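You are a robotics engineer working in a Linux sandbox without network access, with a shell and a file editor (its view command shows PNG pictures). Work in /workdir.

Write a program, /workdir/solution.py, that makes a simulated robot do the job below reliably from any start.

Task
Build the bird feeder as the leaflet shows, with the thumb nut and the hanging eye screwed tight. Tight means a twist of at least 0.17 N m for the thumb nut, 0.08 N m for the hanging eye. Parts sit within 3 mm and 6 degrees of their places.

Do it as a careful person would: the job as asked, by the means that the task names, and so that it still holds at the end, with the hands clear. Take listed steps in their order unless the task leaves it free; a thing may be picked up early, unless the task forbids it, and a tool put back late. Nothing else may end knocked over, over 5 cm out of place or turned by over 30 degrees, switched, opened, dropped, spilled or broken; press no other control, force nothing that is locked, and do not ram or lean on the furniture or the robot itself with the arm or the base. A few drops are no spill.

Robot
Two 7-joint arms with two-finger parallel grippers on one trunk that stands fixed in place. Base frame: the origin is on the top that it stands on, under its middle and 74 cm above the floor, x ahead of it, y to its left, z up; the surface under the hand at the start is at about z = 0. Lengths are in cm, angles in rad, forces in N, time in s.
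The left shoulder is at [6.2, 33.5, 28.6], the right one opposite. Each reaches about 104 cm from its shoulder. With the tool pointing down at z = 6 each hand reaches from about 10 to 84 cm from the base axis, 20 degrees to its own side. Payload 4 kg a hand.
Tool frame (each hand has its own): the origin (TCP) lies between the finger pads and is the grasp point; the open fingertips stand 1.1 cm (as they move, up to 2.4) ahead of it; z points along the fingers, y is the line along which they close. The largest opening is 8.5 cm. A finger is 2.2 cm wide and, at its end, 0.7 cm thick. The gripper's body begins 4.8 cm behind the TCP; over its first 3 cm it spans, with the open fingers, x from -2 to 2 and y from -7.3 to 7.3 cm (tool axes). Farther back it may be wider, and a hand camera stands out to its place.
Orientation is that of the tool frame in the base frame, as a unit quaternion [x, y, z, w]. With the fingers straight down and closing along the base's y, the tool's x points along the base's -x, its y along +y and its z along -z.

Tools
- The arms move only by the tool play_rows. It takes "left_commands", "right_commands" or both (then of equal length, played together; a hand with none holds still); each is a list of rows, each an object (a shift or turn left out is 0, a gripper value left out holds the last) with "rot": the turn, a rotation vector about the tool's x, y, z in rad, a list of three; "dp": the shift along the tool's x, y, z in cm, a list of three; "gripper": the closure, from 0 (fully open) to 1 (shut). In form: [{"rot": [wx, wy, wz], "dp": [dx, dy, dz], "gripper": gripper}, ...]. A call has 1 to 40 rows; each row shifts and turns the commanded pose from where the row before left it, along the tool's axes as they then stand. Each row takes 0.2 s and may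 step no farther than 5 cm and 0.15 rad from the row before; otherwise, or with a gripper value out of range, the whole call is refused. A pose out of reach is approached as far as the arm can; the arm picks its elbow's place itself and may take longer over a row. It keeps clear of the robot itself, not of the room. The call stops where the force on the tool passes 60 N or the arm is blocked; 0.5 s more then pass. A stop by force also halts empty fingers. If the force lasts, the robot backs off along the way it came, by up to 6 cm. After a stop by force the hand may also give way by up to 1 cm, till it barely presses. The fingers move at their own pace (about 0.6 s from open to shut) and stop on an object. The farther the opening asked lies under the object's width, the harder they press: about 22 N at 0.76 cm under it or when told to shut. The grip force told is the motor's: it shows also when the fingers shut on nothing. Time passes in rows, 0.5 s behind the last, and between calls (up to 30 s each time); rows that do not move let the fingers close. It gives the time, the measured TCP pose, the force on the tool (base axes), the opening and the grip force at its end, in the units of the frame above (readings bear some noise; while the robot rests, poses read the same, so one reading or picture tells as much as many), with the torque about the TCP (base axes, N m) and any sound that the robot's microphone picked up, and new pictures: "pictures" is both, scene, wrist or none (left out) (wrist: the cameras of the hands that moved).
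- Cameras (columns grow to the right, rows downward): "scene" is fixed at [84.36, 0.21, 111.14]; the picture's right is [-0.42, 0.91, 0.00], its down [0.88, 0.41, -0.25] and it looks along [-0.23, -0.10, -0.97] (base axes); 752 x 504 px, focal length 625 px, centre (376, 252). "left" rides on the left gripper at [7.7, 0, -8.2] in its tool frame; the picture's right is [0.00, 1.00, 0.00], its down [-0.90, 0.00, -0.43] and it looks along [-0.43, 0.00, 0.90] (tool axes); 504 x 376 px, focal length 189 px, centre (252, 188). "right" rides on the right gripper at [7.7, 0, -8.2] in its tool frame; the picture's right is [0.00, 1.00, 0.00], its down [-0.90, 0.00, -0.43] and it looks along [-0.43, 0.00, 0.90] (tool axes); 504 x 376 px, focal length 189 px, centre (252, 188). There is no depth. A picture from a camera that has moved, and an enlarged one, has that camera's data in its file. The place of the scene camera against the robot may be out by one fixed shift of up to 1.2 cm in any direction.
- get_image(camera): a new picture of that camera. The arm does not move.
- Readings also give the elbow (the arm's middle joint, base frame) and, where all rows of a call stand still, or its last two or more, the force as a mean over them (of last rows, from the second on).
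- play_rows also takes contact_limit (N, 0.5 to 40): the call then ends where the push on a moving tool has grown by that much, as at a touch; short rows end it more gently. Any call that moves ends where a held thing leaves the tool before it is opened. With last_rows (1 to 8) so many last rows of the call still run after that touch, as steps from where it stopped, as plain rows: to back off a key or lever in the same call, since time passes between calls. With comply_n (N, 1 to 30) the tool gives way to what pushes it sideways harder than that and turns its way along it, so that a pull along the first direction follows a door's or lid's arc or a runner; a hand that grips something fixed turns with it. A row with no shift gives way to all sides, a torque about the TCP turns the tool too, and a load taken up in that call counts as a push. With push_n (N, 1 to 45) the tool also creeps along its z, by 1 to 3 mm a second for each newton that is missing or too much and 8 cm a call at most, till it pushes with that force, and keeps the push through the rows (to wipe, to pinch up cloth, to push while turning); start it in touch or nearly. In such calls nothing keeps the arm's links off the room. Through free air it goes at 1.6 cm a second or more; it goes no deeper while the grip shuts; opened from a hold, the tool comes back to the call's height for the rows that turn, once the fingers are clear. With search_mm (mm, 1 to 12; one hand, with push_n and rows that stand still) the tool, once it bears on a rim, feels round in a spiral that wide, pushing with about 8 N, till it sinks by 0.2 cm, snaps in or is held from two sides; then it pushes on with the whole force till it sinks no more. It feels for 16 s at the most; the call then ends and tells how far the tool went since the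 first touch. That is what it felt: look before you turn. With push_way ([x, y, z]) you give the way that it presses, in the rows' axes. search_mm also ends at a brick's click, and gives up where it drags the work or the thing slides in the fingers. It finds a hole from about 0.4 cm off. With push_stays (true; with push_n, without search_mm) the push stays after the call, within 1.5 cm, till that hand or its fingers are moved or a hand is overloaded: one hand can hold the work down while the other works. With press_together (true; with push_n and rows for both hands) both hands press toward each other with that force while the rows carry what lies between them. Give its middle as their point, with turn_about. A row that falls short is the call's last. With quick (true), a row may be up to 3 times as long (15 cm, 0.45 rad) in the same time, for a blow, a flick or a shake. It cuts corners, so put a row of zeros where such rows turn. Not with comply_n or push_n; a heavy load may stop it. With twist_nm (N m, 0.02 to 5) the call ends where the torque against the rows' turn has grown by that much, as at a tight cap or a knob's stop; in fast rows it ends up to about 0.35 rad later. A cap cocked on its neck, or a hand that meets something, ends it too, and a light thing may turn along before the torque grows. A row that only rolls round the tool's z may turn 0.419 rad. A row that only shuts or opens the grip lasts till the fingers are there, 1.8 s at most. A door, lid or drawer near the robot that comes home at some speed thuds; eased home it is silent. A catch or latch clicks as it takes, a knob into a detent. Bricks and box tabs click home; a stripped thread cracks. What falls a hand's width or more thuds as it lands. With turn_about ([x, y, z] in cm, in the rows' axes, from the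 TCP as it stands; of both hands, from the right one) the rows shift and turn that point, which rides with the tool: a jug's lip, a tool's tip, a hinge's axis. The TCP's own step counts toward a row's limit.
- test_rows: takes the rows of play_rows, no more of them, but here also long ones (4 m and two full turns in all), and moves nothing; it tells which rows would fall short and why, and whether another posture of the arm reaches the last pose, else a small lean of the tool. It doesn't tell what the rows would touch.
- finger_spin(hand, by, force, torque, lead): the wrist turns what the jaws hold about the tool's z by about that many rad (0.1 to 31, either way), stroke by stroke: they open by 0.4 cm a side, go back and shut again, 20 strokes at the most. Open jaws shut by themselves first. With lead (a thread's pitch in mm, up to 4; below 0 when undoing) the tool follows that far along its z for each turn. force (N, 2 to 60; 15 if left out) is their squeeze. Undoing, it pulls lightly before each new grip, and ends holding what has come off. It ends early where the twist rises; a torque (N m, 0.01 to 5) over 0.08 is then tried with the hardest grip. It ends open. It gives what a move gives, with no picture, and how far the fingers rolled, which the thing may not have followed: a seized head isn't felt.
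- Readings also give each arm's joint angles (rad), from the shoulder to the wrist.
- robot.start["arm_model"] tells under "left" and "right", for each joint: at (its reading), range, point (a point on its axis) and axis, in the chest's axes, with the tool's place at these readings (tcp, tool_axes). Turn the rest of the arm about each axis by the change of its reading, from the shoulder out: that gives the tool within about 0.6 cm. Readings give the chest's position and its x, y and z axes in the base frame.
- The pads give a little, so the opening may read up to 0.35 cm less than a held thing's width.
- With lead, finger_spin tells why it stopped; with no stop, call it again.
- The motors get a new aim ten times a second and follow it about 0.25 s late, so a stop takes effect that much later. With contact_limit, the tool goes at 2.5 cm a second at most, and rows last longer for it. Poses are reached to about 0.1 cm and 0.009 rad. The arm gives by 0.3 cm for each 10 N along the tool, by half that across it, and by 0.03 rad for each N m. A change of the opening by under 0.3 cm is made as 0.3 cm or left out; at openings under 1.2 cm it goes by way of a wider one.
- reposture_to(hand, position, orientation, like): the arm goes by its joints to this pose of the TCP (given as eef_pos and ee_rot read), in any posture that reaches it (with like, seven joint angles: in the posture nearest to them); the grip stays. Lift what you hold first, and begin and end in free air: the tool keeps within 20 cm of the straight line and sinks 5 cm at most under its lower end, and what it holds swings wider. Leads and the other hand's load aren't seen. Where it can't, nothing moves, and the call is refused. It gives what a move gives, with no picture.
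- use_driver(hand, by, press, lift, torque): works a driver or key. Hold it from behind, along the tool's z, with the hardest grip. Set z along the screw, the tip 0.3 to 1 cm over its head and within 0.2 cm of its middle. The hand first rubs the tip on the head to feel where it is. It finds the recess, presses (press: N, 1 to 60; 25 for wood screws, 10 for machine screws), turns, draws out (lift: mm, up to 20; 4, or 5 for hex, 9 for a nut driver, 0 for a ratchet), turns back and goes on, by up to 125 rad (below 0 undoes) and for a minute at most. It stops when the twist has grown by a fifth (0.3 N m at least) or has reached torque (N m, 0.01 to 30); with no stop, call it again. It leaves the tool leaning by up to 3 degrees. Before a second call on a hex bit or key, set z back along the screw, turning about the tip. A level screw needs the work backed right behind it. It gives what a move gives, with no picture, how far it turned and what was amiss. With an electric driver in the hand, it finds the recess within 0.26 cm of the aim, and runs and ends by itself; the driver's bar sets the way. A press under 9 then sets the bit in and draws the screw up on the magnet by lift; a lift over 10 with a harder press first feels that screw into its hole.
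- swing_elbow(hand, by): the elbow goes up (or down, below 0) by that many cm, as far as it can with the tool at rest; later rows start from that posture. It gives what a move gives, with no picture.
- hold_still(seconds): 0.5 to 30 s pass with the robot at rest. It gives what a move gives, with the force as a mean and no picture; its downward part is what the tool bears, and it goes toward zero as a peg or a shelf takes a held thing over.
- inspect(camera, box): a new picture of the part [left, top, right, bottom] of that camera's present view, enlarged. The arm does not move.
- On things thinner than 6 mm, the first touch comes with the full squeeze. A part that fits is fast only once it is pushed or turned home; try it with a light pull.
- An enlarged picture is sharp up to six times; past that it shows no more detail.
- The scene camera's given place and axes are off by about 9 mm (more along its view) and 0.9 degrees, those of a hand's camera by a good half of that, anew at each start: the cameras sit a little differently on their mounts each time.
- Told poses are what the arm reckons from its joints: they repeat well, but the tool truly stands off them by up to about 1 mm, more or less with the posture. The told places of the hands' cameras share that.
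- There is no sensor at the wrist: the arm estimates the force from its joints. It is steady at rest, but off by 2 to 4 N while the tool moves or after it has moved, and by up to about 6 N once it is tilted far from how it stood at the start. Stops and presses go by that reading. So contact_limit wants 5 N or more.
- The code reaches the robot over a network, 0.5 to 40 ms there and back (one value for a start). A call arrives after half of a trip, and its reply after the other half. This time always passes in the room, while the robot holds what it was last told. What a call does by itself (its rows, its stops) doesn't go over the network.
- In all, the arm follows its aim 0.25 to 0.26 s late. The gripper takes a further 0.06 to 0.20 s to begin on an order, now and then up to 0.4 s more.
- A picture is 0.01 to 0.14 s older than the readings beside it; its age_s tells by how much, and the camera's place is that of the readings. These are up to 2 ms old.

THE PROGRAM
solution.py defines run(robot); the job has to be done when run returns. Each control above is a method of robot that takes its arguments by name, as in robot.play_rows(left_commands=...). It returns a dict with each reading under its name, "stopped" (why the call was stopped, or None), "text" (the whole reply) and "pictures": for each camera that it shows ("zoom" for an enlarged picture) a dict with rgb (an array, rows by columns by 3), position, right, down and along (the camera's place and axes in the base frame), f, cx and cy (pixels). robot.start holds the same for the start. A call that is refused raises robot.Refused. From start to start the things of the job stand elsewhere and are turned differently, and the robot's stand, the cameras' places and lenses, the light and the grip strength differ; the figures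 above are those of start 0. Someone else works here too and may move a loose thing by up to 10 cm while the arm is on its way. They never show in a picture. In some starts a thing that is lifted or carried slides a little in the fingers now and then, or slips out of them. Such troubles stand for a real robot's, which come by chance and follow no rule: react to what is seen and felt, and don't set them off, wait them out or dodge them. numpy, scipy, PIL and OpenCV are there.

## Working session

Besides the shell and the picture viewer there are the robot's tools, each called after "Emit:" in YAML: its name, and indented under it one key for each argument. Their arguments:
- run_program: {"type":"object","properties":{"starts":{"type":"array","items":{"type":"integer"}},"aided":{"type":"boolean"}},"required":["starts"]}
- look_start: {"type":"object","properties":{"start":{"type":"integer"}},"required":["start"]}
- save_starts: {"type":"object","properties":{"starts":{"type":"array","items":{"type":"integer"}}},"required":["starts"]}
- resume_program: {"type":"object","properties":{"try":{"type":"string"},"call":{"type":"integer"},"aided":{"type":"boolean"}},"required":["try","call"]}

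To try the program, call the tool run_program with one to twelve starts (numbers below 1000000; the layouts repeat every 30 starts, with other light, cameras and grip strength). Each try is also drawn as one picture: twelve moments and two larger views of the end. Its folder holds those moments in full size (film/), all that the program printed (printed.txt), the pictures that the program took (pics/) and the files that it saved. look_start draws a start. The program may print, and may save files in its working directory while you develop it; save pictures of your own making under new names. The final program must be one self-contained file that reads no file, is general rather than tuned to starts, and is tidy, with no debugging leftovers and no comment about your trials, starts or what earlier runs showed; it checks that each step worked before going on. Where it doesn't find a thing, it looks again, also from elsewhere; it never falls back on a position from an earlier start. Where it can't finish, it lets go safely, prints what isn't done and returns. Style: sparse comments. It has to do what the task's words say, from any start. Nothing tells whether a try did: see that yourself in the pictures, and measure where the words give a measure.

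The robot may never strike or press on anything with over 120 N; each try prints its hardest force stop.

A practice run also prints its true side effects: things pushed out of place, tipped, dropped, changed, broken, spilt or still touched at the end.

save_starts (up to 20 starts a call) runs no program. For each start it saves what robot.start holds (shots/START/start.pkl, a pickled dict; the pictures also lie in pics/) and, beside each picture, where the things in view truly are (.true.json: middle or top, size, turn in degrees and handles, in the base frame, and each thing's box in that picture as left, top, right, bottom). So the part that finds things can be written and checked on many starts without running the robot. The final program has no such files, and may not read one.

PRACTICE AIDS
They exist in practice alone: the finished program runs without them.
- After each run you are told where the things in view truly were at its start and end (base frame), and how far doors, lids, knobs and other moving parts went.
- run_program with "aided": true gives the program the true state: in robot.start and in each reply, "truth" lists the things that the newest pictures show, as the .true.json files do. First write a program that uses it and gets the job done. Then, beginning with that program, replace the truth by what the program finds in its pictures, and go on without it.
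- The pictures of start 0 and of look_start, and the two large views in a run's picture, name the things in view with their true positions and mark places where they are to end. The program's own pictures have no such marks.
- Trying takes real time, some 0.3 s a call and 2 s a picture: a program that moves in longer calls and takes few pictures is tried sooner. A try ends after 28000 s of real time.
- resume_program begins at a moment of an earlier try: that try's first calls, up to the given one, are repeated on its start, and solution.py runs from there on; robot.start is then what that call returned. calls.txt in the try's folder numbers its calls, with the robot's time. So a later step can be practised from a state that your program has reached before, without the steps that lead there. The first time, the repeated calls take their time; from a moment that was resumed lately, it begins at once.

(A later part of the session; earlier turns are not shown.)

```bash
cd /workdir; sed -n 305,444p dev/e_move.py; cat dev/f_spot.py
```

```text
                break
        return reply

    def drop(self):
        thing, self.held = self.held, None
        thing.pose, self.aim = self.pose @ self.hold, self.pose
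        self.rig.forget(thing)
        raise Failed(f"the {thing.kind} slipped out of the fingers")

    def go(self, poses, step=ROW_STEP, swing=ROW_SWING, strict=True, rest=0, **options):
        rows, start, goal = self.rows(poses, step, swing), self.aim, poses[-1]
        stopped = self.play(rows + [{}] * rest, **options)["stopped"]
        self.aim = self.pose if stopped else goal
        if stopped and "row's line" in stopped and len(poses) == 1:
            self.aim = min(start.steps_to(goal, 0.02, 0.002), key=self.pose.apart)
        if strict and (stopped or self.pose.apart(goal) > 1.0):
            raise Blocked(f"the {self.name} arm fell short by {self.pose.apart(goal):.1f} cm ({stopped})")
        return not stopped

    def go_exactly(self, goal):
        """In free air, to within the arm's finest step."""
        for _ in range(3):
            self.go([goal], rest=2)
            off, turned = self.pose.p - goal.p, rotvec_of(self.pose.R @ goal.R.T)
            if np.abs(off).max() < 0.075 and norm(turned) < 0.009:
                break
            self.aim = Pose(goal.p + off * (np.abs(off) > 0.05), self.pose.R if norm(turned) >= 0.009 else goal.R)

    def set_gap(self, gap):
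        return self.play([{"gripper": float(np.clip(1 - gap / 8.53, 0, 1))}])

    def park(self):
        """Takes the arm off to its side; tells whether it moved."""
        places = [(angle, vec(*self.chain.shoulder[:2], HIGH + 2) + 36 * heading(self.side * angle)) for angle in (1.1, 0.8, 1.4, 0.5)]
        if any(norm(self.pose.p - place) < 3 for _, place in places):
            return False
        for (angle, place), more in itertools.product(places, (0, 0.8, -0.8)):
            yaw = self.pose.yaw + self.side * angle - bearing(self.pose.p - self.chain.shoulder)
            with contextlib.suppress(Blocked):
                self.travel([self.leg(Pose(place, tool_axes(yaw + more)), 2.5)])
                break
        return True


class Rig:
    """The robot and what is known of the table."""

    def __init__(self, robot):
        self.robot, self.state = robot, dict(robot.start)
        self.things = [Thing("trunk", Pose())]
        self.ground, self.riders, self.barred, self.refuted, self.lost, self.hidden = [], [], [], [], {}, set()
        self.planning, self.caution, self.active, self.random = False, 1.0, None, np.random.default_rng(0)
        self.arms = {name: Arm(self, name) for name in HANDS}
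        self.scene = SceneCamera(self)

    def call(self, control, **arguments):
        try:
            reply = getattr(self.robot, control)(**arguments)
        except self.robot.Refused as refusal:
            raise Blocked(f"{control} was refused ({refusal})") from refusal
        self.state.update(reply)
        return reply

    @contextlib.contextmanager
    def supposing(self, thing=None, pose=None):
        """Plans as if the idle arm were parked, and a thing stood at a pose."""
        planning, real = self.planning, thing and (thing.pose, thing.doubt)
        self.planning = True
        if thing:
            thing.pose, thing.doubt = pose, 0.0
        try:
            yield
        finally:
            self.planning = planning
            if thing:
                thing.pose, thing.doubt = real

    def of_kind(self, kind):
        return [thing for thing in self.things if thing.kind == kind]

    def workers(self):
        return [arm for arm in self.arms.values() if arm.camera.calibrated]

    def loose(self):
        held = [arm.held for arm in self.arms.values()]
        return [thing for thing in self.things if thing.kind in TINT_OF and not thing.fitted and thing not in held]

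    def missing(self):
        kinds = [thing.kind for thing in self.things + self.riders]
        return [kind for kind, count in COUNTS.items() if kinds.count(kind) < count]

    def floors(self, thing):
        """The heights of what a thing there may rest on."""
        near = thing.kind not in FIXTURES and any(h.distance(thing.centre[None], 7)[0] < 6 for h in self.of_kind("holder"))
        return (0.0,) + LEDGES * near

    def plausible(self, thing):
        """Whether a thing rests on something and runs into nothing."""
        points, others = thing.pose @ SKINS[thing.kind], [other for other in self.things if other is not thing]
        if any(other.distance(points, 0.1).min() < -0.35 - other.doubt or norm(other.centre - thing.centre) < 1 for other in others):
            return False
        if any(old.kind == thing.kind and norm(old.centre - thing.centre) < 1 for old in self.refuted):
            return False
        lowest = min(points[:, 2].min(), thing.pose.p[2])
        feet = points[points[:, 2] < points[:, 2].min() + 0.3]
        return abs(lowest) < 0.45 or (lowest > 0 and any(np.median(other.distance(feet, 1)) < 0.35 for other in others))

    def add(self, thing):
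        self.things.append(thing)
        if thing.kind != "leaflet":
            self.ground.append(thing.centre[:2])
        if thing.kind == "base" and "base" in self.lost:
            old, self.things = self.lost["base"], self.things + self.riders
            pose = Pose(thing.pose.p, rot_z(old.yaw + wrap(thing.pose.yaw - old.yaw, PI / 2)))
            thing.pose, self.riders = old, []
            self.move(thing, pose, thing.doubt)

    def move(self, thing, pose, doubt=0.0):
        """What is fitted goes with the base."""
        for rider in self.things if thing.kind == "base" else ():
            if rider.fitted:
                rider.pose = pose @ thing.pose.inverse() @ rider.pose
        thing.pose, thing.doubt = pose, doubt

    def forget(self, thing):
        self.lost[thing.kind] = thing.pose
        if thing.kind == "base":
            self.riders = [other for other in self.things if other.fitted]
        self.things = [other for other in self.things if other is not thing and other not in self.riders]

    def refute(self, thing):
        """Forgets a thing that has proved not to lie as it seemed; one picture will not put it there again."""
        self.refuted.append(thing)
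        self.forget(thing)

    @property
    def base(self):
        return self.of_kind("base")[0]


# ---------------------------------------------------------------- spotting things

# Green, orange and blank spots on the leaflet: across from its middle, and up its face.
LEAFLET_SPOTS = (
    [(-15, 20.7), (-5, 20.3), (2.6, 19.8), (7.6, 19.8), (12.6, 19.8), (17.6, 19.8), (15, 23.1), (-17, 10.8), (-13.4, 10.8),
     (-5.1, 14.8), (4.8, 10.6), (15, 10.8), (5, 2.3), (12.1, 4.4), (18.1, 4.4)],
    [(15, 15), (5, 6.3), (13.8, 4.4), (16.4, 4.4), (15.1, 5.7), (15.1, 3.1)],
    [(x, t) for x in (-19, -10, 0, 10, 19) for t in (15, 24)] + [(x, t) for x in (-10, 0) for t in (2, 6, 11)] + [(-19, 5)])


def find_leaflet(view, known):
    """The leaflet's pose by the colours of its pictures, and how well they fit."""
    spots = [vec(0, -9.7, 0) + np.array(group) @ [(1, 0, 0), unit((0, 13.2, 26.5))] for group in LEAFLET_SPOTS]
    green, orange = view.tint("green"), view.tint("orange")
    blank = np.clip(5 * (view.smooth / view.white).min(2) - 2.5, 0, 1) * (1 - np.maximum(green, orange))
    hidden, unknown = view.covered(known, 4), (0.2, 0.2, 0.7)
    maps = [np.where(hidden, value, image).astype(np.float32) for image, value in zip((green, orange, blank), unknown)]

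    def scores(places, yaw):
        found = []
        for group, image, value in zip(spots, blurred, unknown):
            points = places[:, None] + group @ rot_z(yaw).T
            found.append(np.where(view.shows(points), view.sample(image, view.project(points)), value).mean(1))
        return (0.65 * found[0] + 0.35 * found[1]) * found[2]

    best = (0.0, vec(45, 0, 0), 0.0)
    for reach, step, swing, turns in ((90, 1.5, PI, 61), (3, 0.4, 0.15, 15), (0.6, 0.15, 0.03, 7)):
        _, place, middle = best
        grid = np.arange(-reach, reach + 0.01, step)
        places = place + np.stack(np.meshgrid(grid, grid, [0]), -1).reshape(-1, 3)
        places = places[(np.abs(places[:, 0] - 45) < 50) & view.shows(places + 10 * UP, -100)]
        blurred = [cv2.GaussianBlur(image, (0, 0), np.clip(0.5 * step * view.scale(place), 1, 5)) for image in maps]
        best = (0.0, place, middle)
        for yaw in middle + np.linspace(-swing, swing, turns):
            facing = places[(view.frame.p - places) @ (rot_z(yaw) @ vec(0, -2, 1)) > 0]
            if len(facing):
                score = scores(facing, yaw)
                best = max(best, (score.max(), facing[score.argmax()], yaw), key=lambda entry: entry[0])
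    return Pose(best[1], rot_z(best[2])), best[0]


def outlines(image, faint):
    """Edges as doubled angles, so that a slope counts alike either way."""
    dx, dy = (np.atleast_3d(cv2.Sobel(image, cv2.CV_32F, *order, scale=1 / 8)) for order in ((1, 0), (0, 1)))
    xx, yy, xy = (dx * dx).sum(2), (dy * dy).sum(2), (dx * dy).sum(2)
    return np.dstack([xx - yy, 2 * xy]) / (xx + yy + faint ** 2)[..., None]


def colour_of(view, tint):
    """Steel also shows as anything grey that is much darker or lighter than the table."""
    if tint != "steel":
        return view.tint(tint)
    ratio = np.log((view.smooth + 4) / (view.white + 4))
    light = ratio.mean(2) - np.log(cv2.medianBlur(view.rgb, 61).mean(2) + 4) + np.log(view.white.mean() + 4)
    stark = np.clip(np.maximum(light / 0.08, -light / 0.25) - 1, 0, 1) * np.clip(10 * (ratio[..., 2] - ratio[..., 0]) + 1, 0, 1)
    return np.maximum(view.tint(tint), stark) * (1 - view.tint("green"))


def resting(kind, tilt, yaw, floor=0.0):
    """The pose of a thing at rest with its middle over the origin."""
    R = rot_z(yaw) @ rot_x(tilt * DEG)
    return Pose(vec(*-(R @ BOUNDS[kind][0])[:2], floor - (tilt and (SKINS[kind] @ R.T)[:, 2].min())), R)


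@functools.cache
def rests(kind):
    poses = []
    for tilt in RESTS[kind]:
        upright = tilt % 180 == 0
        span = 1 if upright and kind in ROUND + ("base",) else 180 if upright or kind in ("ring", "tube") else 360
        poses += [resting(kind, tilt, yaw * DEG) for yaw in range(0, span, 5 if kind == "holder" else 10 if kind == "perch" else 15)]
    return poses


class Matcher:
    """Slides the silhouettes of things over the part of a picture round a point."""

    def __init__(self, view, kind, centre, reach, known):
        self.kind, self.centre = kind, centre
        size = np.linalg.norm(PAINTED[kind] - BOUNDS[kind][0], axis=2).max() + 1.5
        self.scale = 4 if size > 6 else 8
        self.patch = view.patch(centre, size + reach, self.scale)
        self.canvas = view.patch(centre, size, self.scale)
        covered, colour = self.patch.covered(known, 1), colour_of(self.patch, TINT_OF[kind])
        edges = outlines(self.patch.smooth, 0.02 * view.white.mean())
        for thing in known:
            if thing.kind in ("base", "holder") and thing.distance(centre[None], size + reach)[0] < size + reach:
                lines = np.zeros(covered.shape, np.uint8)
                x, y = np.rint(self.patch.project(thing.pose @ seen_edges(self.patch, thing, [], 1000)[0])).astype(int).T
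                lines[y, x] = 1
                edges[grown(lines, 2) > 0] = 0
        self.maps = np.dstack([np.where(covered, 0.3, colour), colour * ~covered, edges]).astype(np.float32)

    def scores(self, pose):
        inside = self.canvas.silhouette(pose @ PAINTED[self.kind])
        round_it = grown(inside, 4) - grown(inside, 1)
        edges = outlines(cv2.GaussianBlur(inside.astype(np.float32), (0, 0), 0.8), 1.0)
        pattern = np.dstack([inside / inside.sum(), -0.7 * round_it / round_it.sum(), edges / np.linalg.norm(edges, axis=2).sum()])
        return cv2.matchTemplate(self.maps, pattern.astype(np.float32), cv2.TM_CCORR) / 2

    def best(self, poses):
        """For each pose, its score and where it fits best."""
        found = []
        for pose in poses:
            middle = pose @ BOUNDS[self.kind][0]
            pose = pose.shifted(self.patch.on_level(self.patch.middle, middle[2]) - middle)
            scores = self.scores(pose)
            _, score, _, corner = cv2.minMaxLoc(scores)
            there = self.patch.on_level(self.patch.middle + corner - (vec(*scores.shape) - 1) / 2, middle[2])
            found.append((score, pose.shifted(there - pose @ BOUNDS[self.kind][0])))
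        return found


def alike(things, kind):
    """The things that could be taken for a kind by their colour."""
    return [thing for thing in things if TINT_OF.get(thing.kind, TINT_OF[kind]) == TINT_OF[kind]]


def attitudes(kind):
    """Turns of a thing that cover all the ways it can look, about 20 degrees apart."""
    count = {"perch": 100, "eye": 100, "ring": 200, "tube": 200}.get(kind, 300)
    heights = 1 - (np.arange(count // 2 if kind in ("ring", "tube") else count) + 0.5) * 2 / count
    return [rot_z(2.39996 * k) @ rot_x(math.acos(z)) @ rot_z(roll)
            for k, z in enumerate(heights) for roll in np.arange(1 if kind in ROUND else 9) * PI / 9]


def locate(views, kind, point, reach, known):
    """Fits a thing that may lie any way at all round a point, from views of it from several sides."""
    middle, eyes = BOUNDS[kind][0], np.array([view.frame.p for view in views])
    poses = [Pose(point - R @ middle, R) for R in attitudes(kind)]
    guesses = []
    for matches in zip(*(Matcher(view, kind, point, reach, alike(known, kind)).best(poses) for view in views)):
        for pair in itertools.combinations(range(len(views)), 2):
            rays = unit([matches[k][1] @ middle - eyes[k] for k in pair])
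            square = np.eye(3) - rays[:, :, None] * rays[:, None]
            centre = np.linalg.solve(square.sum(0) + 1e-3 * np.eye(3), np.einsum("nij,nj->i", square, eyes[list(pair)]) + 1e-3 * point)
            miss = np.linalg.norm(np.einsum("nij,nj->ni", square, centre - eyes[list(pair)]), axis=1).sum()
            R = matches[0][1].R
            guesses.append((sum(matches[k][0] for k in pair) - 0.3 * max(0, miss - 0.3), Pose(centre - R @ middle, R)))
    tried, best = [], Fit(Pose(point))
    spread = vec(0.2, 0.2, 0.25, 0.12, 0.12, 0.12)
    for score, pose in sorted(guesses, key=lambda entry: -entry[0]):
        if len(tried) < 8 and best.support < 0.8 and all(pose.apart(other, 2) > 0.9 for other in tried):
            tried.append(pose)
            fit = fit_shape(views, kind, pose, spread, others=known, count=200)
            fit = fit_shape(views, kind, fit.pose, spread / 2, others=known)
            LOG('locate', kind, round(score, 2), round(fit.support, 2), fit.count, (fit.pose @ middle).round(1), round(fit.pose.tilt / DEG))
            taken = any(other.kind == kind and norm(other.centre - fit.pose @ middle) < 1.2 for other in known)
            if fit.count > 80 and fit.support > best.support and not taken:
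                best = fit
    return best


def blobs(view, kind, known):
    """Patches of a thing's colour on the table that no known thing accounts for: their middles and half sizes."""
    mask = ((colour_of(view, TINT_OF[kind]) > 0.5) & ~view.covered(known, 2)).astype(np.uint8)
    mask = cv2.morphologyEx(cv2.morphologyEx(mask, cv2.MORPH_CLOSE, np.ones((3, 3))), cv2.MORPH_OPEN, np.ones((3, 3)))
    _, _, stats, middles = cv2.connectedComponentsWithStats(mask)
    least, most = {"base": (40, 600), "holder": (30, 400), "roof": (20, 300), "tube": (5, 200), "ring": (4, 200)}.get(kind, (1.2, 100))
    for (_, _, width, height, area), middle in zip(stats[1:], middles[1:]):
        point = view.on_level(middle, 1.5)
        scale = view.scale(point)
        if -25 < point[0] < 100 and abs(point[1]) < 95 and least < area / scale ** 2 < most and max(width, height) < 40 * scale:
            yield point, np.clip(max(width, height) / scale / 2, 1.5, 10)


def on_table(view, thing, known):
    """Whether what shows round a thing is mostly bare table."""
    radius = np.linalg.norm(PAINTED[thing.kind] - BOUNDS[thing.kind][0], axis=2).max()
    patch = view.patch(thing.centre, radius + 3, 3)
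    inside = patch.silhouette(thing.pose @ FACETS[thing.kind])
    round_it = (grown(inside, 7) > grown(inside, 2)) & ~patch.covered(known, 2)
    ratio = np.log((patch.smooth[round_it] + 4) / (view.white + 4))
    return round_it.sum() < 40 or np.mean((np.ptp(ratio, axis=1) < 0.09) & (ratio.mean(1) > -0.35)) > 0.55


def best_turn(view, thing):
    """The turn of the base at which its sockets show best."""
    points, ways, painted = seen_edges(view, thing, [], 600)

    def score(pose):
        pixels, normals, _ = edge_motion(view, pose @ points, ways @ pose.R.T, thing.centre)
        return view.edge_profiles(pixels, normals, 2, thing.kind, painted)[1].max(1)[on_sockets].mean()

    on_sockets = np.abs(np.hypot(*points[:, :2].T) - SOCKET_RADIUS) < 1
    poses = [thing.pose @ Pose(R=rot_z(angle * DEG)) for angle in range(-45, 45, 2)]
    return max(poses, key=score) if on_sockets.any() else thing.pose
```

```bash
cd /workdir; cat dev/g_look.py
```

```text
# ---------------------------------------------------------------- looking

def zoom_box(view, points, margin):
    """The part of a picture that holds the points."""
    pixels = np.clip(view.project(points), 0, view.size)
    pad = margin * view.scale(points.mean(0))
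    low, high = pixels.min(0) - pad, pixels.max(0) + pad
    half = view.size * np.clip(((high - low) / view.size).max(), 1 / 6, 1) / 2
    middle = np.clip((low + high) / 2, half, view.size - half)
    return [int(round(v)) for v in (*(middle - half), *(middle + half))]


def table_colour(view):
    """The commonest pale colour in front of the robot."""
    points = view.on_level(np.dstack(np.meshgrid(*(np.arange(0, n, 3) for n in view.size))), 0)
    near = (np.abs(points[..., 0] - 45) < 35) & (np.abs(points[..., 1]) < 60) & ~view.covered([], 0)[::3, ::3]
    colours = view.smooth[::3, ::3][near if near.sum() > 500 else ...].reshape(-1, 3) + 4
    hues = np.log(colours[:, [0, 2]] / colours[:, 1:2])
    pale = (colours[:, 1] > 0.8 * np.percentile(colours[:, 1], 85)) & (colours.max(1) < 256) & (np.abs(hues) < 0.4).all(1)
    colours, hues = colours[pale], hues[pale]
    if len(colours) < 50:
        return view.white
    counts = np.histogram2d(*hues.T, bins=80, range=[(-0.4, 0.4)] * 2)[0]
    peak = (np.array(np.unravel_index(cv2.GaussianBlur(counts, (0, 0), 1).argmax(), counts.shape)) + 0.5) / 100 - 0.4
    return np.median(colours[np.linalg.norm(hues - peak, axis=1) < 0.025], 0) - 4


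class Camera:
    """Finds things and keeps track of them."""

    def __init__(self, rig, name):
        self.rig, self.name = rig, name
        self.wide = View(rig.state["pictures"][name])
        self.error, self.white, self.calibrated = Pose(), table_colour(self.wide), False

    def picture(self, points, margin):
        if points is None:
            return self.rig.call("get_image", camera=self.name)["pictures"][self.name]
        return self.rig.call("inspect", camera=self.name, box=zoom_box(self.wide, points, margin))["pictures"]["zoom"]

    def close_up(self, kind, pose, margin):
        """The nut is enlarged less, so that its knurl passes for a smooth rim."""
        return self.view(pose @ SKINS[kind], max(margin, 3.0) if kind == "nut" else margin)

    def beside(self, thing):
        rig = self.rig
        riders = [Thing(r.kind, thing.pose @ rig.lost["base"].inverse() @ r.pose) for r in rig.riders if thing.kind == "base"]
        return riders + [other for other in rig.things if other is not thing and norm(other.centre - thing.centre) < 40]

    def doubt_at(self, point):
        return 0.003 * norm(point - self.wide.frame.p) if self.calibrated else 0.025 * norm(point - self.wide.frame.p)

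    def fit_standing(self, thing, doubt, views=None, sink=0.08, lean=None):
        """Fits a thing that rests on a level surface."""
        views = views or [self.close_up(thing.kind, thing.pose, 0.4 + 2 * doubt)]
        lean = lean or (0.003 if thing.level else 0.03)
        spin = 1e-4 if thing.kind in ROUND and thing.level else min(0.25, 0.01 + doubt / BOUNDS[thing.kind][1] / 1.5)
        return fit_shape(views, thing.kind, thing.pose, [doubt, doubt, sink, lean, lean, spin], others=self.beside(thing))

    def guesses(self, view, kind, point, reach):
        """How a thing, or one that looks much like it, may lie round a point: scores and things, the best first."""
        found = []
        for kind in ("cone", "nut") if TINT_OF[kind] == "yellow" else (kind,):
            for score, pose in Matcher(view, kind, point, reach, alike(self.rig.things, kind)).best(rests(kind)):
                found.append((score - 0.05 * (pose.tilt > 0.1 and kind != "eye"), Thing(kind, pose)))
        return sorted(found, key=lambda entry: -entry[0])

    def refine(self, view, thing):
        """Puts a guessed pose right; tells how well the thing's edges show."""
        loose = {} if self.calibrated else {"sink": 1.0, "lean": 0.015}
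        centre = thing.centre
        if thing.kind == "base":
            thing.pose = self.fit_standing(thing, 0.3, [view], **loose).pose
            thing.pose = best_turn(view, thing)
        fit = self.fit_standing(thing, 0.25, [view], **loose)
        if not thing.level and fit.support < 0.8:
            leaning = self.fit_standing(thing, 0.3, [view], 0.3, 0.2)
            fit = leaning if leaning.support > fit.support + 0.1 else fit
        if thing.level:
            middle = fit.pose @ BOUNDS[thing.kind][0]
            fit.pose = fit.pose.shifted(view.on_level(view.project(middle), centre[2]) - middle)
            up = rot_x(PI * (thing.pose.tilt > 1))
            R = rot_z(0 if thing.kind in ROUND else fit.pose.yaw) @ up
            fit.pose = Pose(fit.pose @ BOUNDS[thing.kind][0] - R @ BOUNDS[thing.kind][0], R)
        thing.pose, thing.doubt = fit.pose if thing.level else standing(thing, fit.pose), self.doubt_at(thing.centre)
        return fit.support * (fit.count > 40)

    def confirm(self, guess):
        """Looks closely at a guess; gives the thing that is there, if any."""
        view, best = self.close_up(guess.kind, guess.pose, 2.5), (1.15, None)
        guesses = self.guesses(view, guess.kind, guess.centre, 1.5)
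        for score, rough in guesses[:5]:
            if score < max(0.3, guesses[0][0] - 0.15) or best[0] > score + 0.88:
                break
            for floor in self.rig.floors(rough):
                there = view.on_level(view.project(rough.centre), rough.centre[2] + floor)
                thing = Thing(rough.kind, rough.pose.shifted(there - rough.centre))
                support = self.refine(view, thing)
                LOG('confirm', self.name, thing.kind, round(score, 2), round(support, 2), thing.pose.p.round(1), round(thing.pose.tilt / DEG), self.rig.plausible(thing))
                if support < 0.4:
                    break
                merit, thing = (score + support, thing) if self.rig.plausible(thing) else (score + support - 0.15, None)
                if support > 0.6 and merit > best[0]:
                    best = merit, thing
        return best[1]

    def find(self, view, kind, spots, least):
        """Tries spots, the likeliest first; tells whether anything was found."""
        guesses = [self.guesses(view, kind, point, reach)[0] for point, reach in spots]
        count = len(self.rig.things)
        LOG('spots', kind, [(round(s, 2), *g.centre[:2].round()) for s, g in guesses if s > 0.3])
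        guesses = [(score, guess) for score, guess in guesses if score > least and on_table(view, guess, self.rig.things)]
        for _, guess in sorted(guesses, key=lambda entry: -entry[0])[:6]:
            thing = kind in self.rig.missing() and self.confirm(guess)
            if thing and thing.kind in self.rig.missing():
                self.rig.add(thing)
        return len(self.rig.things) > count

    def search(self, view, kinds=tuple(COUNTS)):
        """Adds the missing things that a view shows."""
        rig = self.rig
        for kind in kinds:
            tried = []
            while kind in rig.missing() and kind != "leaflet":
                spots = [(point, reach) for point, reach in blobs(view, kind, rig.things) if all(norm(point - old) > 0.7 for old in tried)]
                tried += [point for point, _ in spots]
                if not self.find(view, kind, spots, 0.42):
                    break
            if kind == "leaflet" and kind in rig.missing():
                pose, score = find_leaflet(view, rig.things)
                LOG('leaflet', round(score, 2))
                if score > 0.36:
                    rig.add(Thing(kind, pose, 0.5 + self.doubt_at(pose.p)))
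        for kind in set(kinds) & set(rig.missing()) - set(FIXTURES):
            points = np.array([holder.pose @ vec(0, y, 3) for holder in rig.of_kind("holder") for y in HOLDER_SOCKETS]).reshape(-1, 3)
            points = points[view.shows(points, 5)]
            self.find(view, kind, [(point, 3.5) for point in points[view.unhidden(points, [])]], 0.27)

    def review(self, view, things):
        """Forgets those things that a view shows to be gone, and puts the others right."""
        for thing in things:
            points = (thing.pose @ SKINS[thing.kind])[::5]
            if np.mean(view.shows(points, 5) & view.unhidden(points, [t for t in self.beside(thing) if not t.fitted])) < 0.7:
                continue
            doubt = max(0.2, thing.doubt, self.doubt_at(thing.centre))
            fit = self.fit_standing(thing, doubt, [view])
            if fit.support < 0.55:
                fit = self.fit_standing(thing, doubt)
            if fit.count > 25 and (fit.support < 0.42 or norm(fit.pose.p - thing.pose.p) > 0.3 + 2 * doubt):
                LOG('gone', self.name, thing.kind, round(fit.support, 2), np.round(fit.pose.p - thing.pose.p, 2))
                self.rig.forget(thing)
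            elif fit.support > 0.6 and self.doubt_at(thing.centre) < thing.doubt:
                self.rig.move(thing, standing(thing, fit.pose), self.doubt_at(thing.centre))


class SceneCamera(Camera):
    def __init__(self, rig):
        super().__init__(rig, "scene")

    def view(self, points=None, margin=0.4):
        """A new picture, enlarged round the points if there are any."""
        balls = [ball for arm in self.rig.arms.values() for ball in arm.screen(True)]
        return View(self.picture(points, margin), self.error, self.white, None, balls)

    def calibrate(self, base):
        """Finds where the camera stands, from the base whose place the hands have measured."""
        self.white = table_colour(self.view())
        view = self.close_up("base", base.pose, 6.0)
        seen = Matcher(view, "base", base.centre, 6.0, []).best([base.pose])[0][1]
        views = [self.close_up("base", seen, 1.5), self.view(seen @ DISH, 1.5)]
        for doubt in (1.0, 0.3):
            fit = fit_shape(views, "base", seen, doubt * vec(0.5, 0.5, 1.0, 0.015, 0.015, 0.03))
            seen = fit.pose
        LOG('scene', round(fit.support, 2), np.round(seen.p - base.pose.p, 2))
        if fit.support < 0.5:
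            raise Failed("the scene camera does not show the base clearly")
        self.wide.frame = base.pose @ seen.inverse() @ self.wide.told
        self.error, self.calibrated = self.wide.told.inverse() @ self.wide.frame, True


class HandCamera(Camera):
    def __init__(self, arm):
        super().__init__(arm.rig, arm.name)
        self.arm, self.mount = arm, arm.pose.inverse() @ self.wide.told

    def view(self, points=None, margin=0.4):
        """A new picture, enlarged round the points if there are any."""
        arm = self.arm
        self.wide.frame = arm.pose @ self.mount @ self.error
        picture = self.picture(points, margin)
        pads, rest = hand_solids(arm.gap)
        if arm.held:
            arm.held.pose = arm.pose @ arm.hold
        return View(picture, self.error, self.white, (arm.pose, pads + rest[:7]), arm.screen(False) + arm.other.screen(True))

    def fit_held(self, view=None):
        """Fits the thing between the fingers, as near as may be to where it sat before."""
        arm, others = self.arm, self.beside(self.arm.held)
        view = view or self.close_up(arm.held.kind, arm.pose @ arm.hold, 0.9)

        def fit(doubt):
            spread = doubt * vec(0.25, 0.06, 0.25, 0.015, 0.08, 0.02)
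            return fit_shape([view], arm.held.kind, arm.pose @ arm.hold, spread, arm.pose.R, others, arm.pose @ vec(0, 0, 1.2), doubt > 0.5)

        best = fit(0.1)
        sight = unit(best.pose.p - view.frame.p)
        for doubt in (1.0, 2.5):
            if best.support < 0.75:
                loose = fit(doubt)
                if loose.support > best.support + 0.08 + 0.3 * min(abs((loose.pose.p - best.pose.p) @ sight), 0.5):
                    best = loose
        return best

    def calibrate(self, thing):
        """Finds how the camera sits on its mount, from views of one thing all round."""
        arm = self.arm
        top = max((thing.pose @ SKINS[thing.kind])[:, 2].max(), 8)
        sightings, seen = [], Thing(thing.kind, thing.pose)

        def look(doubt):
            views = [self.view(seen.pose @ SKINS[seen.kind], 2.5 * doubt)]
            if seen.kind == "base":
                views.insert(0, self.view(seen.pose @ DISH, 2.5 * doubt))
            return views[0], fit_shape(views, seen.kind, seen.pose, [doubt, doubt, 0.5, 0.012, 0.012, 0.05], others=self.beside(thing))

        def sight():
            if not sightings:
                fit = look(0.7 + thing.doubt)[1]
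                seen.pose = fit.pose if fit.support > 0.45 else seen.pose
            view, fit = look(0.7)
            if fit.support < 0.45:
                return
            sightings.append((view.told, view.frame, fit))
            self.error, seen.pose, _ = lens_error_from(sightings, seen.pose) if len(sightings) > 1 else (self.error, fit.pose, 0)

        inward = unit((arm.chain.shoulder - thing.centre) * vec(1, 1, 0))
        spots = [vec(*thing.centre[:2], top + rise) + nearer * inward for rise, nearer in ((5, 0), (10, 0), (10, 6))]
        rolls = ([Leg(Pose(spot, tool_axes(arm.pose.yaw + start + way * k)), arm.gap) for k in (0, 2, 4)]
                 for spot in spots for start in (0, 0.8, -0.8, 1.6, -1.6, 2.4, -2.4, PI) for way in (1, -1))
        roll = next((legs for legs in rolls if len(arm.postures_for(legs)[0]) and arm.way_clear(legs[0].pose, legs)), None)
        if not roll:
            raise Blocked(f"the {arm.name} hand cannot look down on the {thing.kind}")
        arm.travel(roll)
        self.white = table_colour(self.view())
        for leg in roll:
            arm.go([leg.pose])
            sight()
        for back in (0, 1.2, 2.4):
            yaw = roll[2].pose.yaw - back * np.sign(wrap(roll[1].pose.yaw - roll[0].pose.yaw))
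            leg = Leg(Pose(roll[0].pose.p + (2 * UP if top > 10 else -3 * UP) + 2 * heading(yaw), tool_axes(yaw, 30 * DEG)), arm.gap)
            if len(sightings) < 5 and arm.can_follow(arm.q, arm.pose, [leg])[0][0] and arm.way_clear(arm.pose, [leg]):
                arm.go([leg.pose])
                sight()
        groups = (group for n in (5, 4, 3) for group in itertools.combinations(sightings, n))
        results = (lens_error_from(group, seen.pose) for group in groups)
        self.error, seen.pose, misfit = next((result for result in results if result[2] < 1.0), (Pose(), None, None))
        if misfit is None:
            raise Failed(f"the views of the {thing.kind} do not agree")
        self.rig.move(thing, standing(thing, seen.pose))
        self.calibrated = True
        LOG('cal', self.name, thing.kind, len(sightings), round(misfit, 2), np.round(self.error.p, 2), show(thing.pose), self.rig.state['time'])


def standing(thing, pose):
    """A fitted pose made plain: level at the thing's height if it stands, in its rest if it lies on the table."""
    if thing.level:
        return Pose(vec(*pose.p[:2], thing.pose.p[2]), rot_z(0 if thing.kind in ROUND else pose.yaw - thing.pose.yaw) @ thing.pose.R)
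    if pose.tilt < 0.3:
        return pose
    roll = bearing(pose.R.T @ np.cross(UP, pose.R[:, 2]))
    pose = pose @ Pose(R=rot_z(roll if thing.kind in ROUND else PI * round(roll / PI)))
    centre = pose @ BOUNDS[thing.kind][0]
    lying = (resting(thing.kind, tilt, pose.yaw).shifted(centre * vec(1, 1, 0)) for tilt in RESTS[thing.kind])
    return next((rest for rest in lying if rest.apart(pose, 2) < 0.35), pose)


def levelled(kind, pose):
    """The same for a pose that was found without a guess."""
    thing = Thing(kind, pose)
    if thing.level:
        over = pose.tilt > 1 and kind not in ("ring", "tube")
        upright = resting(kind, 180 * over, pose.yaw * (kind not in ROUND))
        shift = thing.centre - upright @ BOUNDS[kind][0]
        return upright.shifted(shift * vec(1, 1, abs(shift[2]) > 0.3))
    return standing(thing, pose)


def port_turn(view, ring):
    """The turn of a ring that puts its brass ports where the picture shows them."""
    angles = np.arange(0, 360, 2) * DEG
    rim = np.arange(12) * PI / 6
    around = angles[:, None] + 0.5 / 2.95 * np.cos(rim)
    points = ring.pose @ np.stack([2.97 * np.cos(around), 2.97 * np.sin(around), 1.6 + 0.5 * np.sin(rim) + 0 * around], -1)
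    facing = ((points - ring.centre) * unit(view.frame.p - points)).sum(-1) > 0.8
    r, g, b = np.moveaxis(view.sample(view.smooth, view.project(points)), -1, 0)
    brass = np.clip((r - b) / (r + g + b + 20) * 5 - 0.2, 0, 1) * (r > 0.95 * g) * facing * view.shows(points)
    score = brass.mean(1).reshape(4, -1).sum(0)
    mean = np.sum(score ** 4 * np.exp(4j * angles[:45]))
    LOG('port', round(np.angle(mean) / 4 / DEG, 1), round(score.max(), 2))
    return Pose(R=rot_z(np.angle(mean) / 4 if score.max() > 0.3 else 0))
```

```bash
cd /workdir; cat dev/h_plan.py
```

```text
# ---------------------------------------------------------------- choosing grips

RISE = 7.0
SLANT = 0.65
LEANS = (0, 20, -20, 30, -30, 40, -40, 50, -50, 60, -60)


@dataclass(eq=False)
class Grip:
    """A way to hold a thing: the tool's pose in the thing's frame. A final one can bring it into its seat."""
    tool: Pose
    width: float
    cost: float
    final: bool


def grips(height, width, depth, leans, spins=(0,), cost=0.0):
    """Final grips that pinch a thing's axis at a height, that deep between the fingertips; leans and spins in degrees."""
    found = []
    for (rank, lean), spin in itertools.product(enumerate(leans), spins):
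        R = tool_axes(spin * DEG, lean * DEG)
        found.append(Grip(Pose(height * UP - (fingertip(width) - depth) * R[:, 2], R), width, cost + 0.25 * rank, True))
    return found


GRIPS = {
    "perch": grips(4.0, 5.0, 1.2, (22, 32, 14, 42), (90,)) + grips(4.0, 1.2, 1.0, (32, 42), cost=4.0),
    "cone": grips(2.9, 1.8, 0.9, (36, 43)),
    "ring": grips(3.35, 5.9, 1.1, (36, 41), (0, 15, 30, 45, 60, 75)),
    "tube": grips(3.8, 5.0, 1.3, (36, 43)),
    "roof": grips(3.8, 2.36, 1.0, (0,)) + grips(4.2, 2.36, 0.85, (15, -15), cost=0.5),
    "nut": grips(1.0, 2.5, 0.7, (0,)),
    "eye": grips(2.56, 0.56, 0.9, (0,)),
}
# Where a thing can be pinched: a point, an axis, the width, and whether it is round about that axis or flat across it.
PINCHES = {
    "perch": [((0, 0, 4), 0, 5.0, False), ((1.9, 0, 4), 0, 1.2, True), ((-1.9, 0, 4), 0, 1.2, True), ((0, 0, 1.8), 0, 1.38, False)],
    "cone": [((0, 0, 2.5), 2, 1.8, True), ((0, 0, 0.2), 2, 4.1, True)],
    "ring": [((0, 0, 1.6), 2, 5.9, True), ((0, 2.7, 1.6), 2, 3.18, False)],
    "tube": [((0, 0, 2.9), 2, 5.0, True), ((0, 2.3, 2.7), 2, 5.47, False)],
    "roof": [((0, 0, 4.0), 2, 2.36, True)],
    "nut": [((0, 0, 1.1), 2, 2.5, True), ((0, 0, 0.55), 2, 2.5, True), ((0, 0, 0.75), 2, 1.5, False)],
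    "eye": [((0, 0, 0.8), 2, 2.0, True), ((0, 0, 2.56), 0, 2.7, False), ((0, 0, 2.9), 1, 0.56, False)],
}
# A part that is let go with so much tilt, in degrees, drops flat on its foot.
TIPS = {"cone": (20, 33), "ring": (20,), "tube": (12,), "nut": (20,)}


@functools.cache
def makeshift_grips(kind, up):
    """Grips, as deep as the ground allows, for a thing that has that side up; those with the jaws level cost least."""
    found, up = [], unit(up)
    floor = (SKINS[kind] @ up).min()
    for rank, (point, axis, width, circular) in enumerate(PINCHES[kind]):
        axis, shut, skin = np.eye(3)[axis], hand_skin(width), hand_skin(width + 0.15)
        side = unit(np.cross(up, axis) + vec(0, 1e-6, 0))
        if circular:
            lines = [about(axis, roll) @ side for roll in ((0, 0.45, -0.45) if abs(axis @ up) < 0.95 else (0,))]
        else:
            lines = [np.cross(side, up) if abs(axis @ up) < 0.15 else axis]
        for line, yaw, lean, (across, depth) in itertools.product(lines, (0, PI), LEANS, ((0, 1.2), (0.65, 0.5), (-0.3, 0.5))):
            ahead = unit(np.cross(line, up))
            R = np.column_stack([ahead, line, np.cross(ahead, line)]) @ tool_axes(yaw, lean * DEG)
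            tool = Pose(point - R @ vec(across * np.sign(lean), 0, fingertip(width) - depth), R)
            rise = max(0.0, floor + 0.1 - (tool @ shut @ up).min())
            for more in (0, 0.2, 0.4) if abs(line @ up) < SLANT else ():
                raised = tool.shifted((rise + more) * unit(np.cross(ahead, line)))
                x, _, z = raised.local(point)
                if abs(x) < 0.85 and fingertip(width) - z > 0.25 and distance_to(SOLIDS[kind], raised @ skin, 0.1).min() > 0.02:
                    cost = 0.3 * rank + abs(lean) / 80 + max(0, 0.9 + z - fingertip(width)) + 8 * abs(line @ up)
                    found.append(Grip(raised, width, cost, False))
                    break
    return found


def symmetries(kind):
    """The turns of an upright thing that leave it the same."""
    count = 2 if kind in ("perch", "eye") else 4 if kind == "ring" else 24
    return [Pose(R=rot_z(2 * PI * k / count)) for k in range(count)]


def rest_of(thing):
    """Which of its rests a thing is in; the upright one is 0, and any other pose comes last."""
    rests = RESTS[thing.kind]
    return next((k for k, tilt in enumerate(rests) if abs(tilt * DEG - thing.pose.tilt) < 0.2), len(rests))


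@functools.cache
def layings(kind, grip):
    """The best rest in which a thing can be left from a grip, and its poses as it is let go."""
    skin = hand_skin(grip.width)
    for rank, tilt in enumerate(RESTS[kind]):
        for tip in (0,) + TIPS.get(kind, ()) * (rank == 0):
            poses = [resting(kind, tilt + tip, 0) @ Pose(R=rot_z(k * PI / 2)) for k in range(4 if tilt + tip else 1)]
            poses += [resting(kind, 180 - tip, 0) @ Pose(R=rot_z(k * PI)) for k in (0, 1) if kind in ("ring", "tube") and not rank]
            tools = [(pose, pose @ grip.tool) for pose in poses[::1 if kind in ROUND else 2]]
            drops = [(pose, 0.07 - (tool @ skin)[:, 2].min()) for pose, tool in tools
                     if tool.R[2, 2] < (-0.45 if kind in TIPS else -0.3) and abs(tool.R[2, 1]) < 0.1]
            poses = [pose.shifted(max(drop, 0) * UP) for pose, drop in drops if drop < (0.4 if rank else 0)]
            if poses:
                return rank, poses
    poses = [Pose(R=tool_axes(0, lean * DEG)) @ grip.tool.inverse() for lean in (0, 20, -20, 40, -40)]
    points = np.vstack([SKINS[kind], grip.tool @ skin])
    poses = [pose.shifted(-vec(*(pose @ BOUNDS[kind][0])[:2], (pose @ points)[:, 2].min())) for pose in poses]
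    return len(RESTS[kind]), [min(poses, key=lambda pose: (pose @ BOUNDS[kind][0])[2])]


def settled(kind, pose):
    """How a thing lies once it has been let go."""
    if kind in ("ring", "tube") and pose.tilt > 2.5:
        return Pose((pose @ (2 * BOUNDS[kind][0])) * vec(1, 1, 0))
    return Pose(pose.p * vec(1, 1, 0)) if kind in TIPS and 0.05 < pose.tilt < 0.7 else pose


@dataclass
class Visit:
    """A way down to where a thing is taken or left. place: the thing's pose there."""
    arm: Arm
    thing: Thing
    legs: list
    place: Pose
    cost: float
    grip: Grip = None
    seat: Seat = None
    aside: bool = False

    @property
    def tool(self):
        return self.legs[1].pose


def ease(arm, tool):
    """A rough cost of a pose for an arm; infinite where it is plainly out of reach."""
    line = tool.p - arm.chain.wrist * tool.R[:, 2] - arm.chain.shoulder
    span = norm(line)
    if tool.R[2, 2] > -0.3 or abs(tool.R[2, 1]) > SLANT or not 26 < span < arm.chain.upper + arm.chain.fore - 0.8:
        return math.inf
    return ((span - 52) / 20) ** 2 + 0.1 * abs(wrap(tool.yaw - arm.pose.yaw)) + 2 * max(0, unit(line) @ tool.R[:, 2] - 0.2)


def good_visits(visits, enough):
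    """The first few visits that can be made, the likeliest first."""
    for visit in sorted((v for v in visits if v.cost < math.inf), key=lambda v: v.cost):
        arm, legs = visit.arm, visit.legs
        if any(other is arm and tool.apart(visit.tool) < 5 for other, tool in arm.rig.barred):
            continue
        if enough and arm.tool_clear([visit.tool], legs[1]) and len(arm.chain.postures(visit.tool)[0]):
            costs = arm.postures_for(legs)[1]
            if len(costs) and arm.way_clear(legs[0].pose, legs):
                visit.cost += costs.min() + (0 if arm.tool_clear([visit.tool], replace(legs[1], room=1.0)) else 0.6)
                enough -= 1
                yield visit


def best_visit(visits, enough):
    return min(good_visits(visits, enough), key=lambda visit: visit.cost, default=None)


def on_rod(rig, thing):
    return norm((thing.centre - rig.base.pose.p)[:2]) < 2.6


def half_turn(tool, thing):
    return [Leg(tool @ Pose(R=rot_z(roll)), 4.0, 0.2, spare=(thing,)) for roll in (PI / 2, PI, PI + 0.3)]


def ways_to_take(arm, thing, grip):
    rise = max(RISE, ROD_TOP + 4 - thing.centre[2]) if on_rod(arm.rig, thing) else RISE
    spun = thing.pose.tilt < 0.3 if grip.final else thing.level and thing.kind in ROUND
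    for symmetry in symmetries(thing.kind if grip.final else "nut") if spun else [Pose()]:
        tool = thing.pose @ symmetry @ grip.tool
        cost = grip.cost + ease(arm, tool)
        for margin, room, extra in ((1.0, 0.3, 0.0), (0.5, 0.3, 1.0), (0.4, 0.05, 4.0)) if cost < math.inf else ():
            gap = min(grip.width + 2 * margin, OPEN)
            legs = [Leg(tool.shifted(rise * UP), gap, 1.0), Leg(tool, gap, room, spare=(thing,), table=0.06),
                    Leg(tool, grip.width, room / 3, spare=(thing,), table=0.06)] + half_turn(tool, thing) * thing.fitted
            yield Visit(arm, thing, legs, thing.pose, cost + extra, grip)


def visit_to_take(arm, thing, grip, enough=3):
    return best_visit(ways_to_take(arm, thing, grip), enough)


def visit_to_seat(arm, thing, hold, width, seats, enough=3):
    base, visits = arm.rig.base, []
    for seat in seats:
        for symmetry in symmetries("nut" if seat.kind == "eye" else seat.kind):
            place = base.pose @ seat.pose @ symmetry
            tool = place @ hold.inverse()
            rise = RISE if seat.kind == "perch" else ROD_TOP + RISE - place.p[2]
            legs = [Leg(tool.shifted(rise * UP), width, 1.0, hold @ SKINS[seat.kind], (thing,)),
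                    Leg(tool, width + 1.0, 0.2, spare=(thing,)),
                    Leg(tool @ Pose((0, 0, -6)), width + 1.0, 0.2, spare=(thing,))]
            if seat.kind in SCREWED:
                legs[2:] = half_turn(tool, thing)
            visits.append(Visit(arm, thing, legs, place, (ease(arm, tool) + ease(arm, legs[0].pose)) / 2, seat=seat))
    return best_visit(visits, enough)


def visits_to_lay(arm, thing, hold, width, places):
    for place in places:
        tool = place @ hold.inverse()
        legs = [Leg(tool.shifted(RISE * UP), width, 1.0, hold @ SKINS[thing.kind], (thing,)),
                Leg(tool, min(width + 2.0, OPEN), 1.0, spare=(thing,), table=-0.15)]
        yield Visit(arm, thing, legs, place, ease(arm, tool))


def table_points(rig, margin, step):
    """A grid over the part of the table where things have been seen."""
    hull = cv2.convexHull(np.array(rig.ground or [(25, -40), (25, 40), (65, 40), (65, -40)], np.float32))
    grid = itertools.product(np.arange(-30, 100, step), np.arange(-90, 90, step))
    return np.array([(x, y, 1.5) for x, y in grid if cv2.pointPolygonTest(hull, (x, y), True) > -margin]).reshape(-1, 3)


def free_spots(rig, thing):
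    """Open places on the table, with the room round each."""
    spots = table_points(rig, -1.5, 3.0)
    room = np.min([other.distance(spots, 20) - other.doubt for other in rig.things if other is not thing], 0)
    room -= np.linalg.norm(SKINS[thing.kind][:, :2], axis=1).max()
    return [(spot * vec(1, 1, 0), min(r, 9.0)) for spot, r in zip(spots, room) if r > 2.5]


def good_spots(rig, thing, arm, takers, count):
    """A few roomy places, well apart, that are handy for an arm and for one of those that take over."""
    def remoteness(spot, a):
        return ((norm((spot - a.chain.shoulder)[:2]) - 47) / 16) ** 2

    chosen = []
    for spot, _ in sorted(free_spots(rig, thing), key=lambda s: remoteness(s[0], arm) + min(remoteness(s[0], a) for a in takers) - s[1] / 2.5):
        if len(chosen) < count and all(norm(spot - other) > 7 for other in chosen):
            chosen.append(spot)
    return chosen


def places_at(kind, grip, spot):
    return [Pose(spot, rot_z(yaw)) @ pose for yaw in np.arange(18) * PI / 9 for pose in layings(kind, grip)[1]]


def takings(rig, thing, below, enough):
    """Visits to take a thing in makeshift grips that can leave it in a rest under below; the better rests first."""
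    visits = []
    for grip in makeshift_grips(thing.kind, tuple(thing.pose.R[2].round(2) + 0.0)):
        rank = layings(thing.kind, grip)[0]
        for arm in rig.workers() if rank < below else ():
            visits += [replace(v, cost=v.cost + 10 * rank + (arm is not rig.active)) for v in ways_to_take(arm, thing, grip)]
    tried = []
    for visit in sorted(visits, key=lambda visit: visit.cost):
        if len(tried) < enough and all(other.arm is not visit.arm or other.tool.apart(visit.tool) > 4 for other in tried):
            if best_visit([visit], 1):
                tried.append(visit)
                yield visit


class Planner:
    """Finds which hand takes which thing for a step, and where the thing is set down between."""

    def __init__(self, rig, seats):
        self.rig, self.seats, self.kind = rig, seats, seats[0].kind
        self.endings = {}

    def ending(self, arm, grip, thing):
        """The cost of seating the thing from a grip, or None."""
        if (arm, grip) not in self.endings:
            visit = visit_to_seat(arm, thing, grip.tool.inverse(), grip.width, self.seats, 2)
            self.endings[arm, grip] = visit.cost if visit else None
        return self.endings[arm, grip]

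    def direct(self, thing, enough=3):
        """Takings from which the thing goes straight to its seat."""
        found = []
        for arm in self.rig.workers() if thing.pose.tilt < 0.3 else ():
            fitting = (grip for grip in GRIPS[self.kind] if self.ending(arm, grip, thing) is not None)
            visits = filter(None, (visit_to_take(arm, thing, grip, enough) for grip in fitting))
            for visit in itertools.islice(visits, enough):
                visit.cost += self.endings[arm, visit.grip]
                found.append(visit)
        return found

    def relay(self, arm, thing, hold, grip, effort=10):
        """A visit that sets a thing down where it is a step nearer to its seat."""
        finishers = [a for a in self.rig.workers() if any(self.ending(a, g, thing) is not None for g in GRIPS[self.kind])]
        for spot in good_spots(self.rig, thing, arm, finishers, effort) if finishers else ():
            visits = visits_to_lay(arm, thing, hold, grip.width, places_at(self.kind, grip, spot))
            for visit in good_visits(visits, 1 + effort // 2):
                with self.rig.supposing(thing, settled(self.kind, visit.place)):
                    if self.direct(thing, 1) or self.onward(thing, rest_of(thing), 2):
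                        return visit
        return None

    def onward(self, thing, below, effort=10):
        """A taking from which the thing can be set down in a rest under below, a step nearer to its seat."""
        visits = takings(self.rig, thing, min(below, len(RESTS[self.kind])), effort)
        return next((v for v in visits if self.relay(v.arm, thing, v.grip.tool.inverse(), v.grip, effort)), None)

    def shifting(self, thing):
        """Any taking, to leave the thing in the open however it falls."""
        return next((replace(visit, aside=True) for visit in takings(self.rig, thing, math.inf, 1)), None)

    def clearing(self, thing):
        """A taking of a part that stands in the way of another."""
        others = [other for other in self.rig.loose() if other.kind not in FIXTURES and 0 < norm(other.centre - thing.centre) < 20]
        others.sort(key=lambda other: norm(other.centre - thing.centre))
        for group in [[other] for other in others] + [others]:
            with contextlib.ExitStack() as stack:
                for other in group:
                    stack.enter_context(self.rig.supposing(other, Pose(-100 * UP)))
                helps = self.shifting(thing)
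            visit = helps and next(filter(None, map(self.shifting, group)), None)
            if visit:
                return visit
        return None

    def choose(self, things):
        """The best visit to take one of the things, or else what is in their way.
        One that has fallen into the feeder comes first, then the most awkward."""
        things = [thing for thing in things if norm((thing.centre - self.rig.base.pose.p)[:2]) < 8] or things
        for caution in (1.0, 0.4):
            with self.rig.supposing():
                self.rig.caution, self.endings = caution, {}
                visits = [min(found, key=lambda v: v.cost + (v.arm is not self.rig.active)) for found in map(self.direct, things) if found]
                if visits:
                    return max(visits, key=lambda visit: visit.cost - 2 * (visit.arm is not self.rig.active))
                ways = (lambda thing: self.onward(thing, rest_of(thing) + 1),) + (self.shifting, self.clearing) * (caution < 1)
                visit = next(filter(None, (way(thing) for way in ways for thing in things)), None)
                if visit:
                    return visit
        self.rig.barred.clear()
        raise Stuck(f"no way to take the {self.kind} is free")
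```

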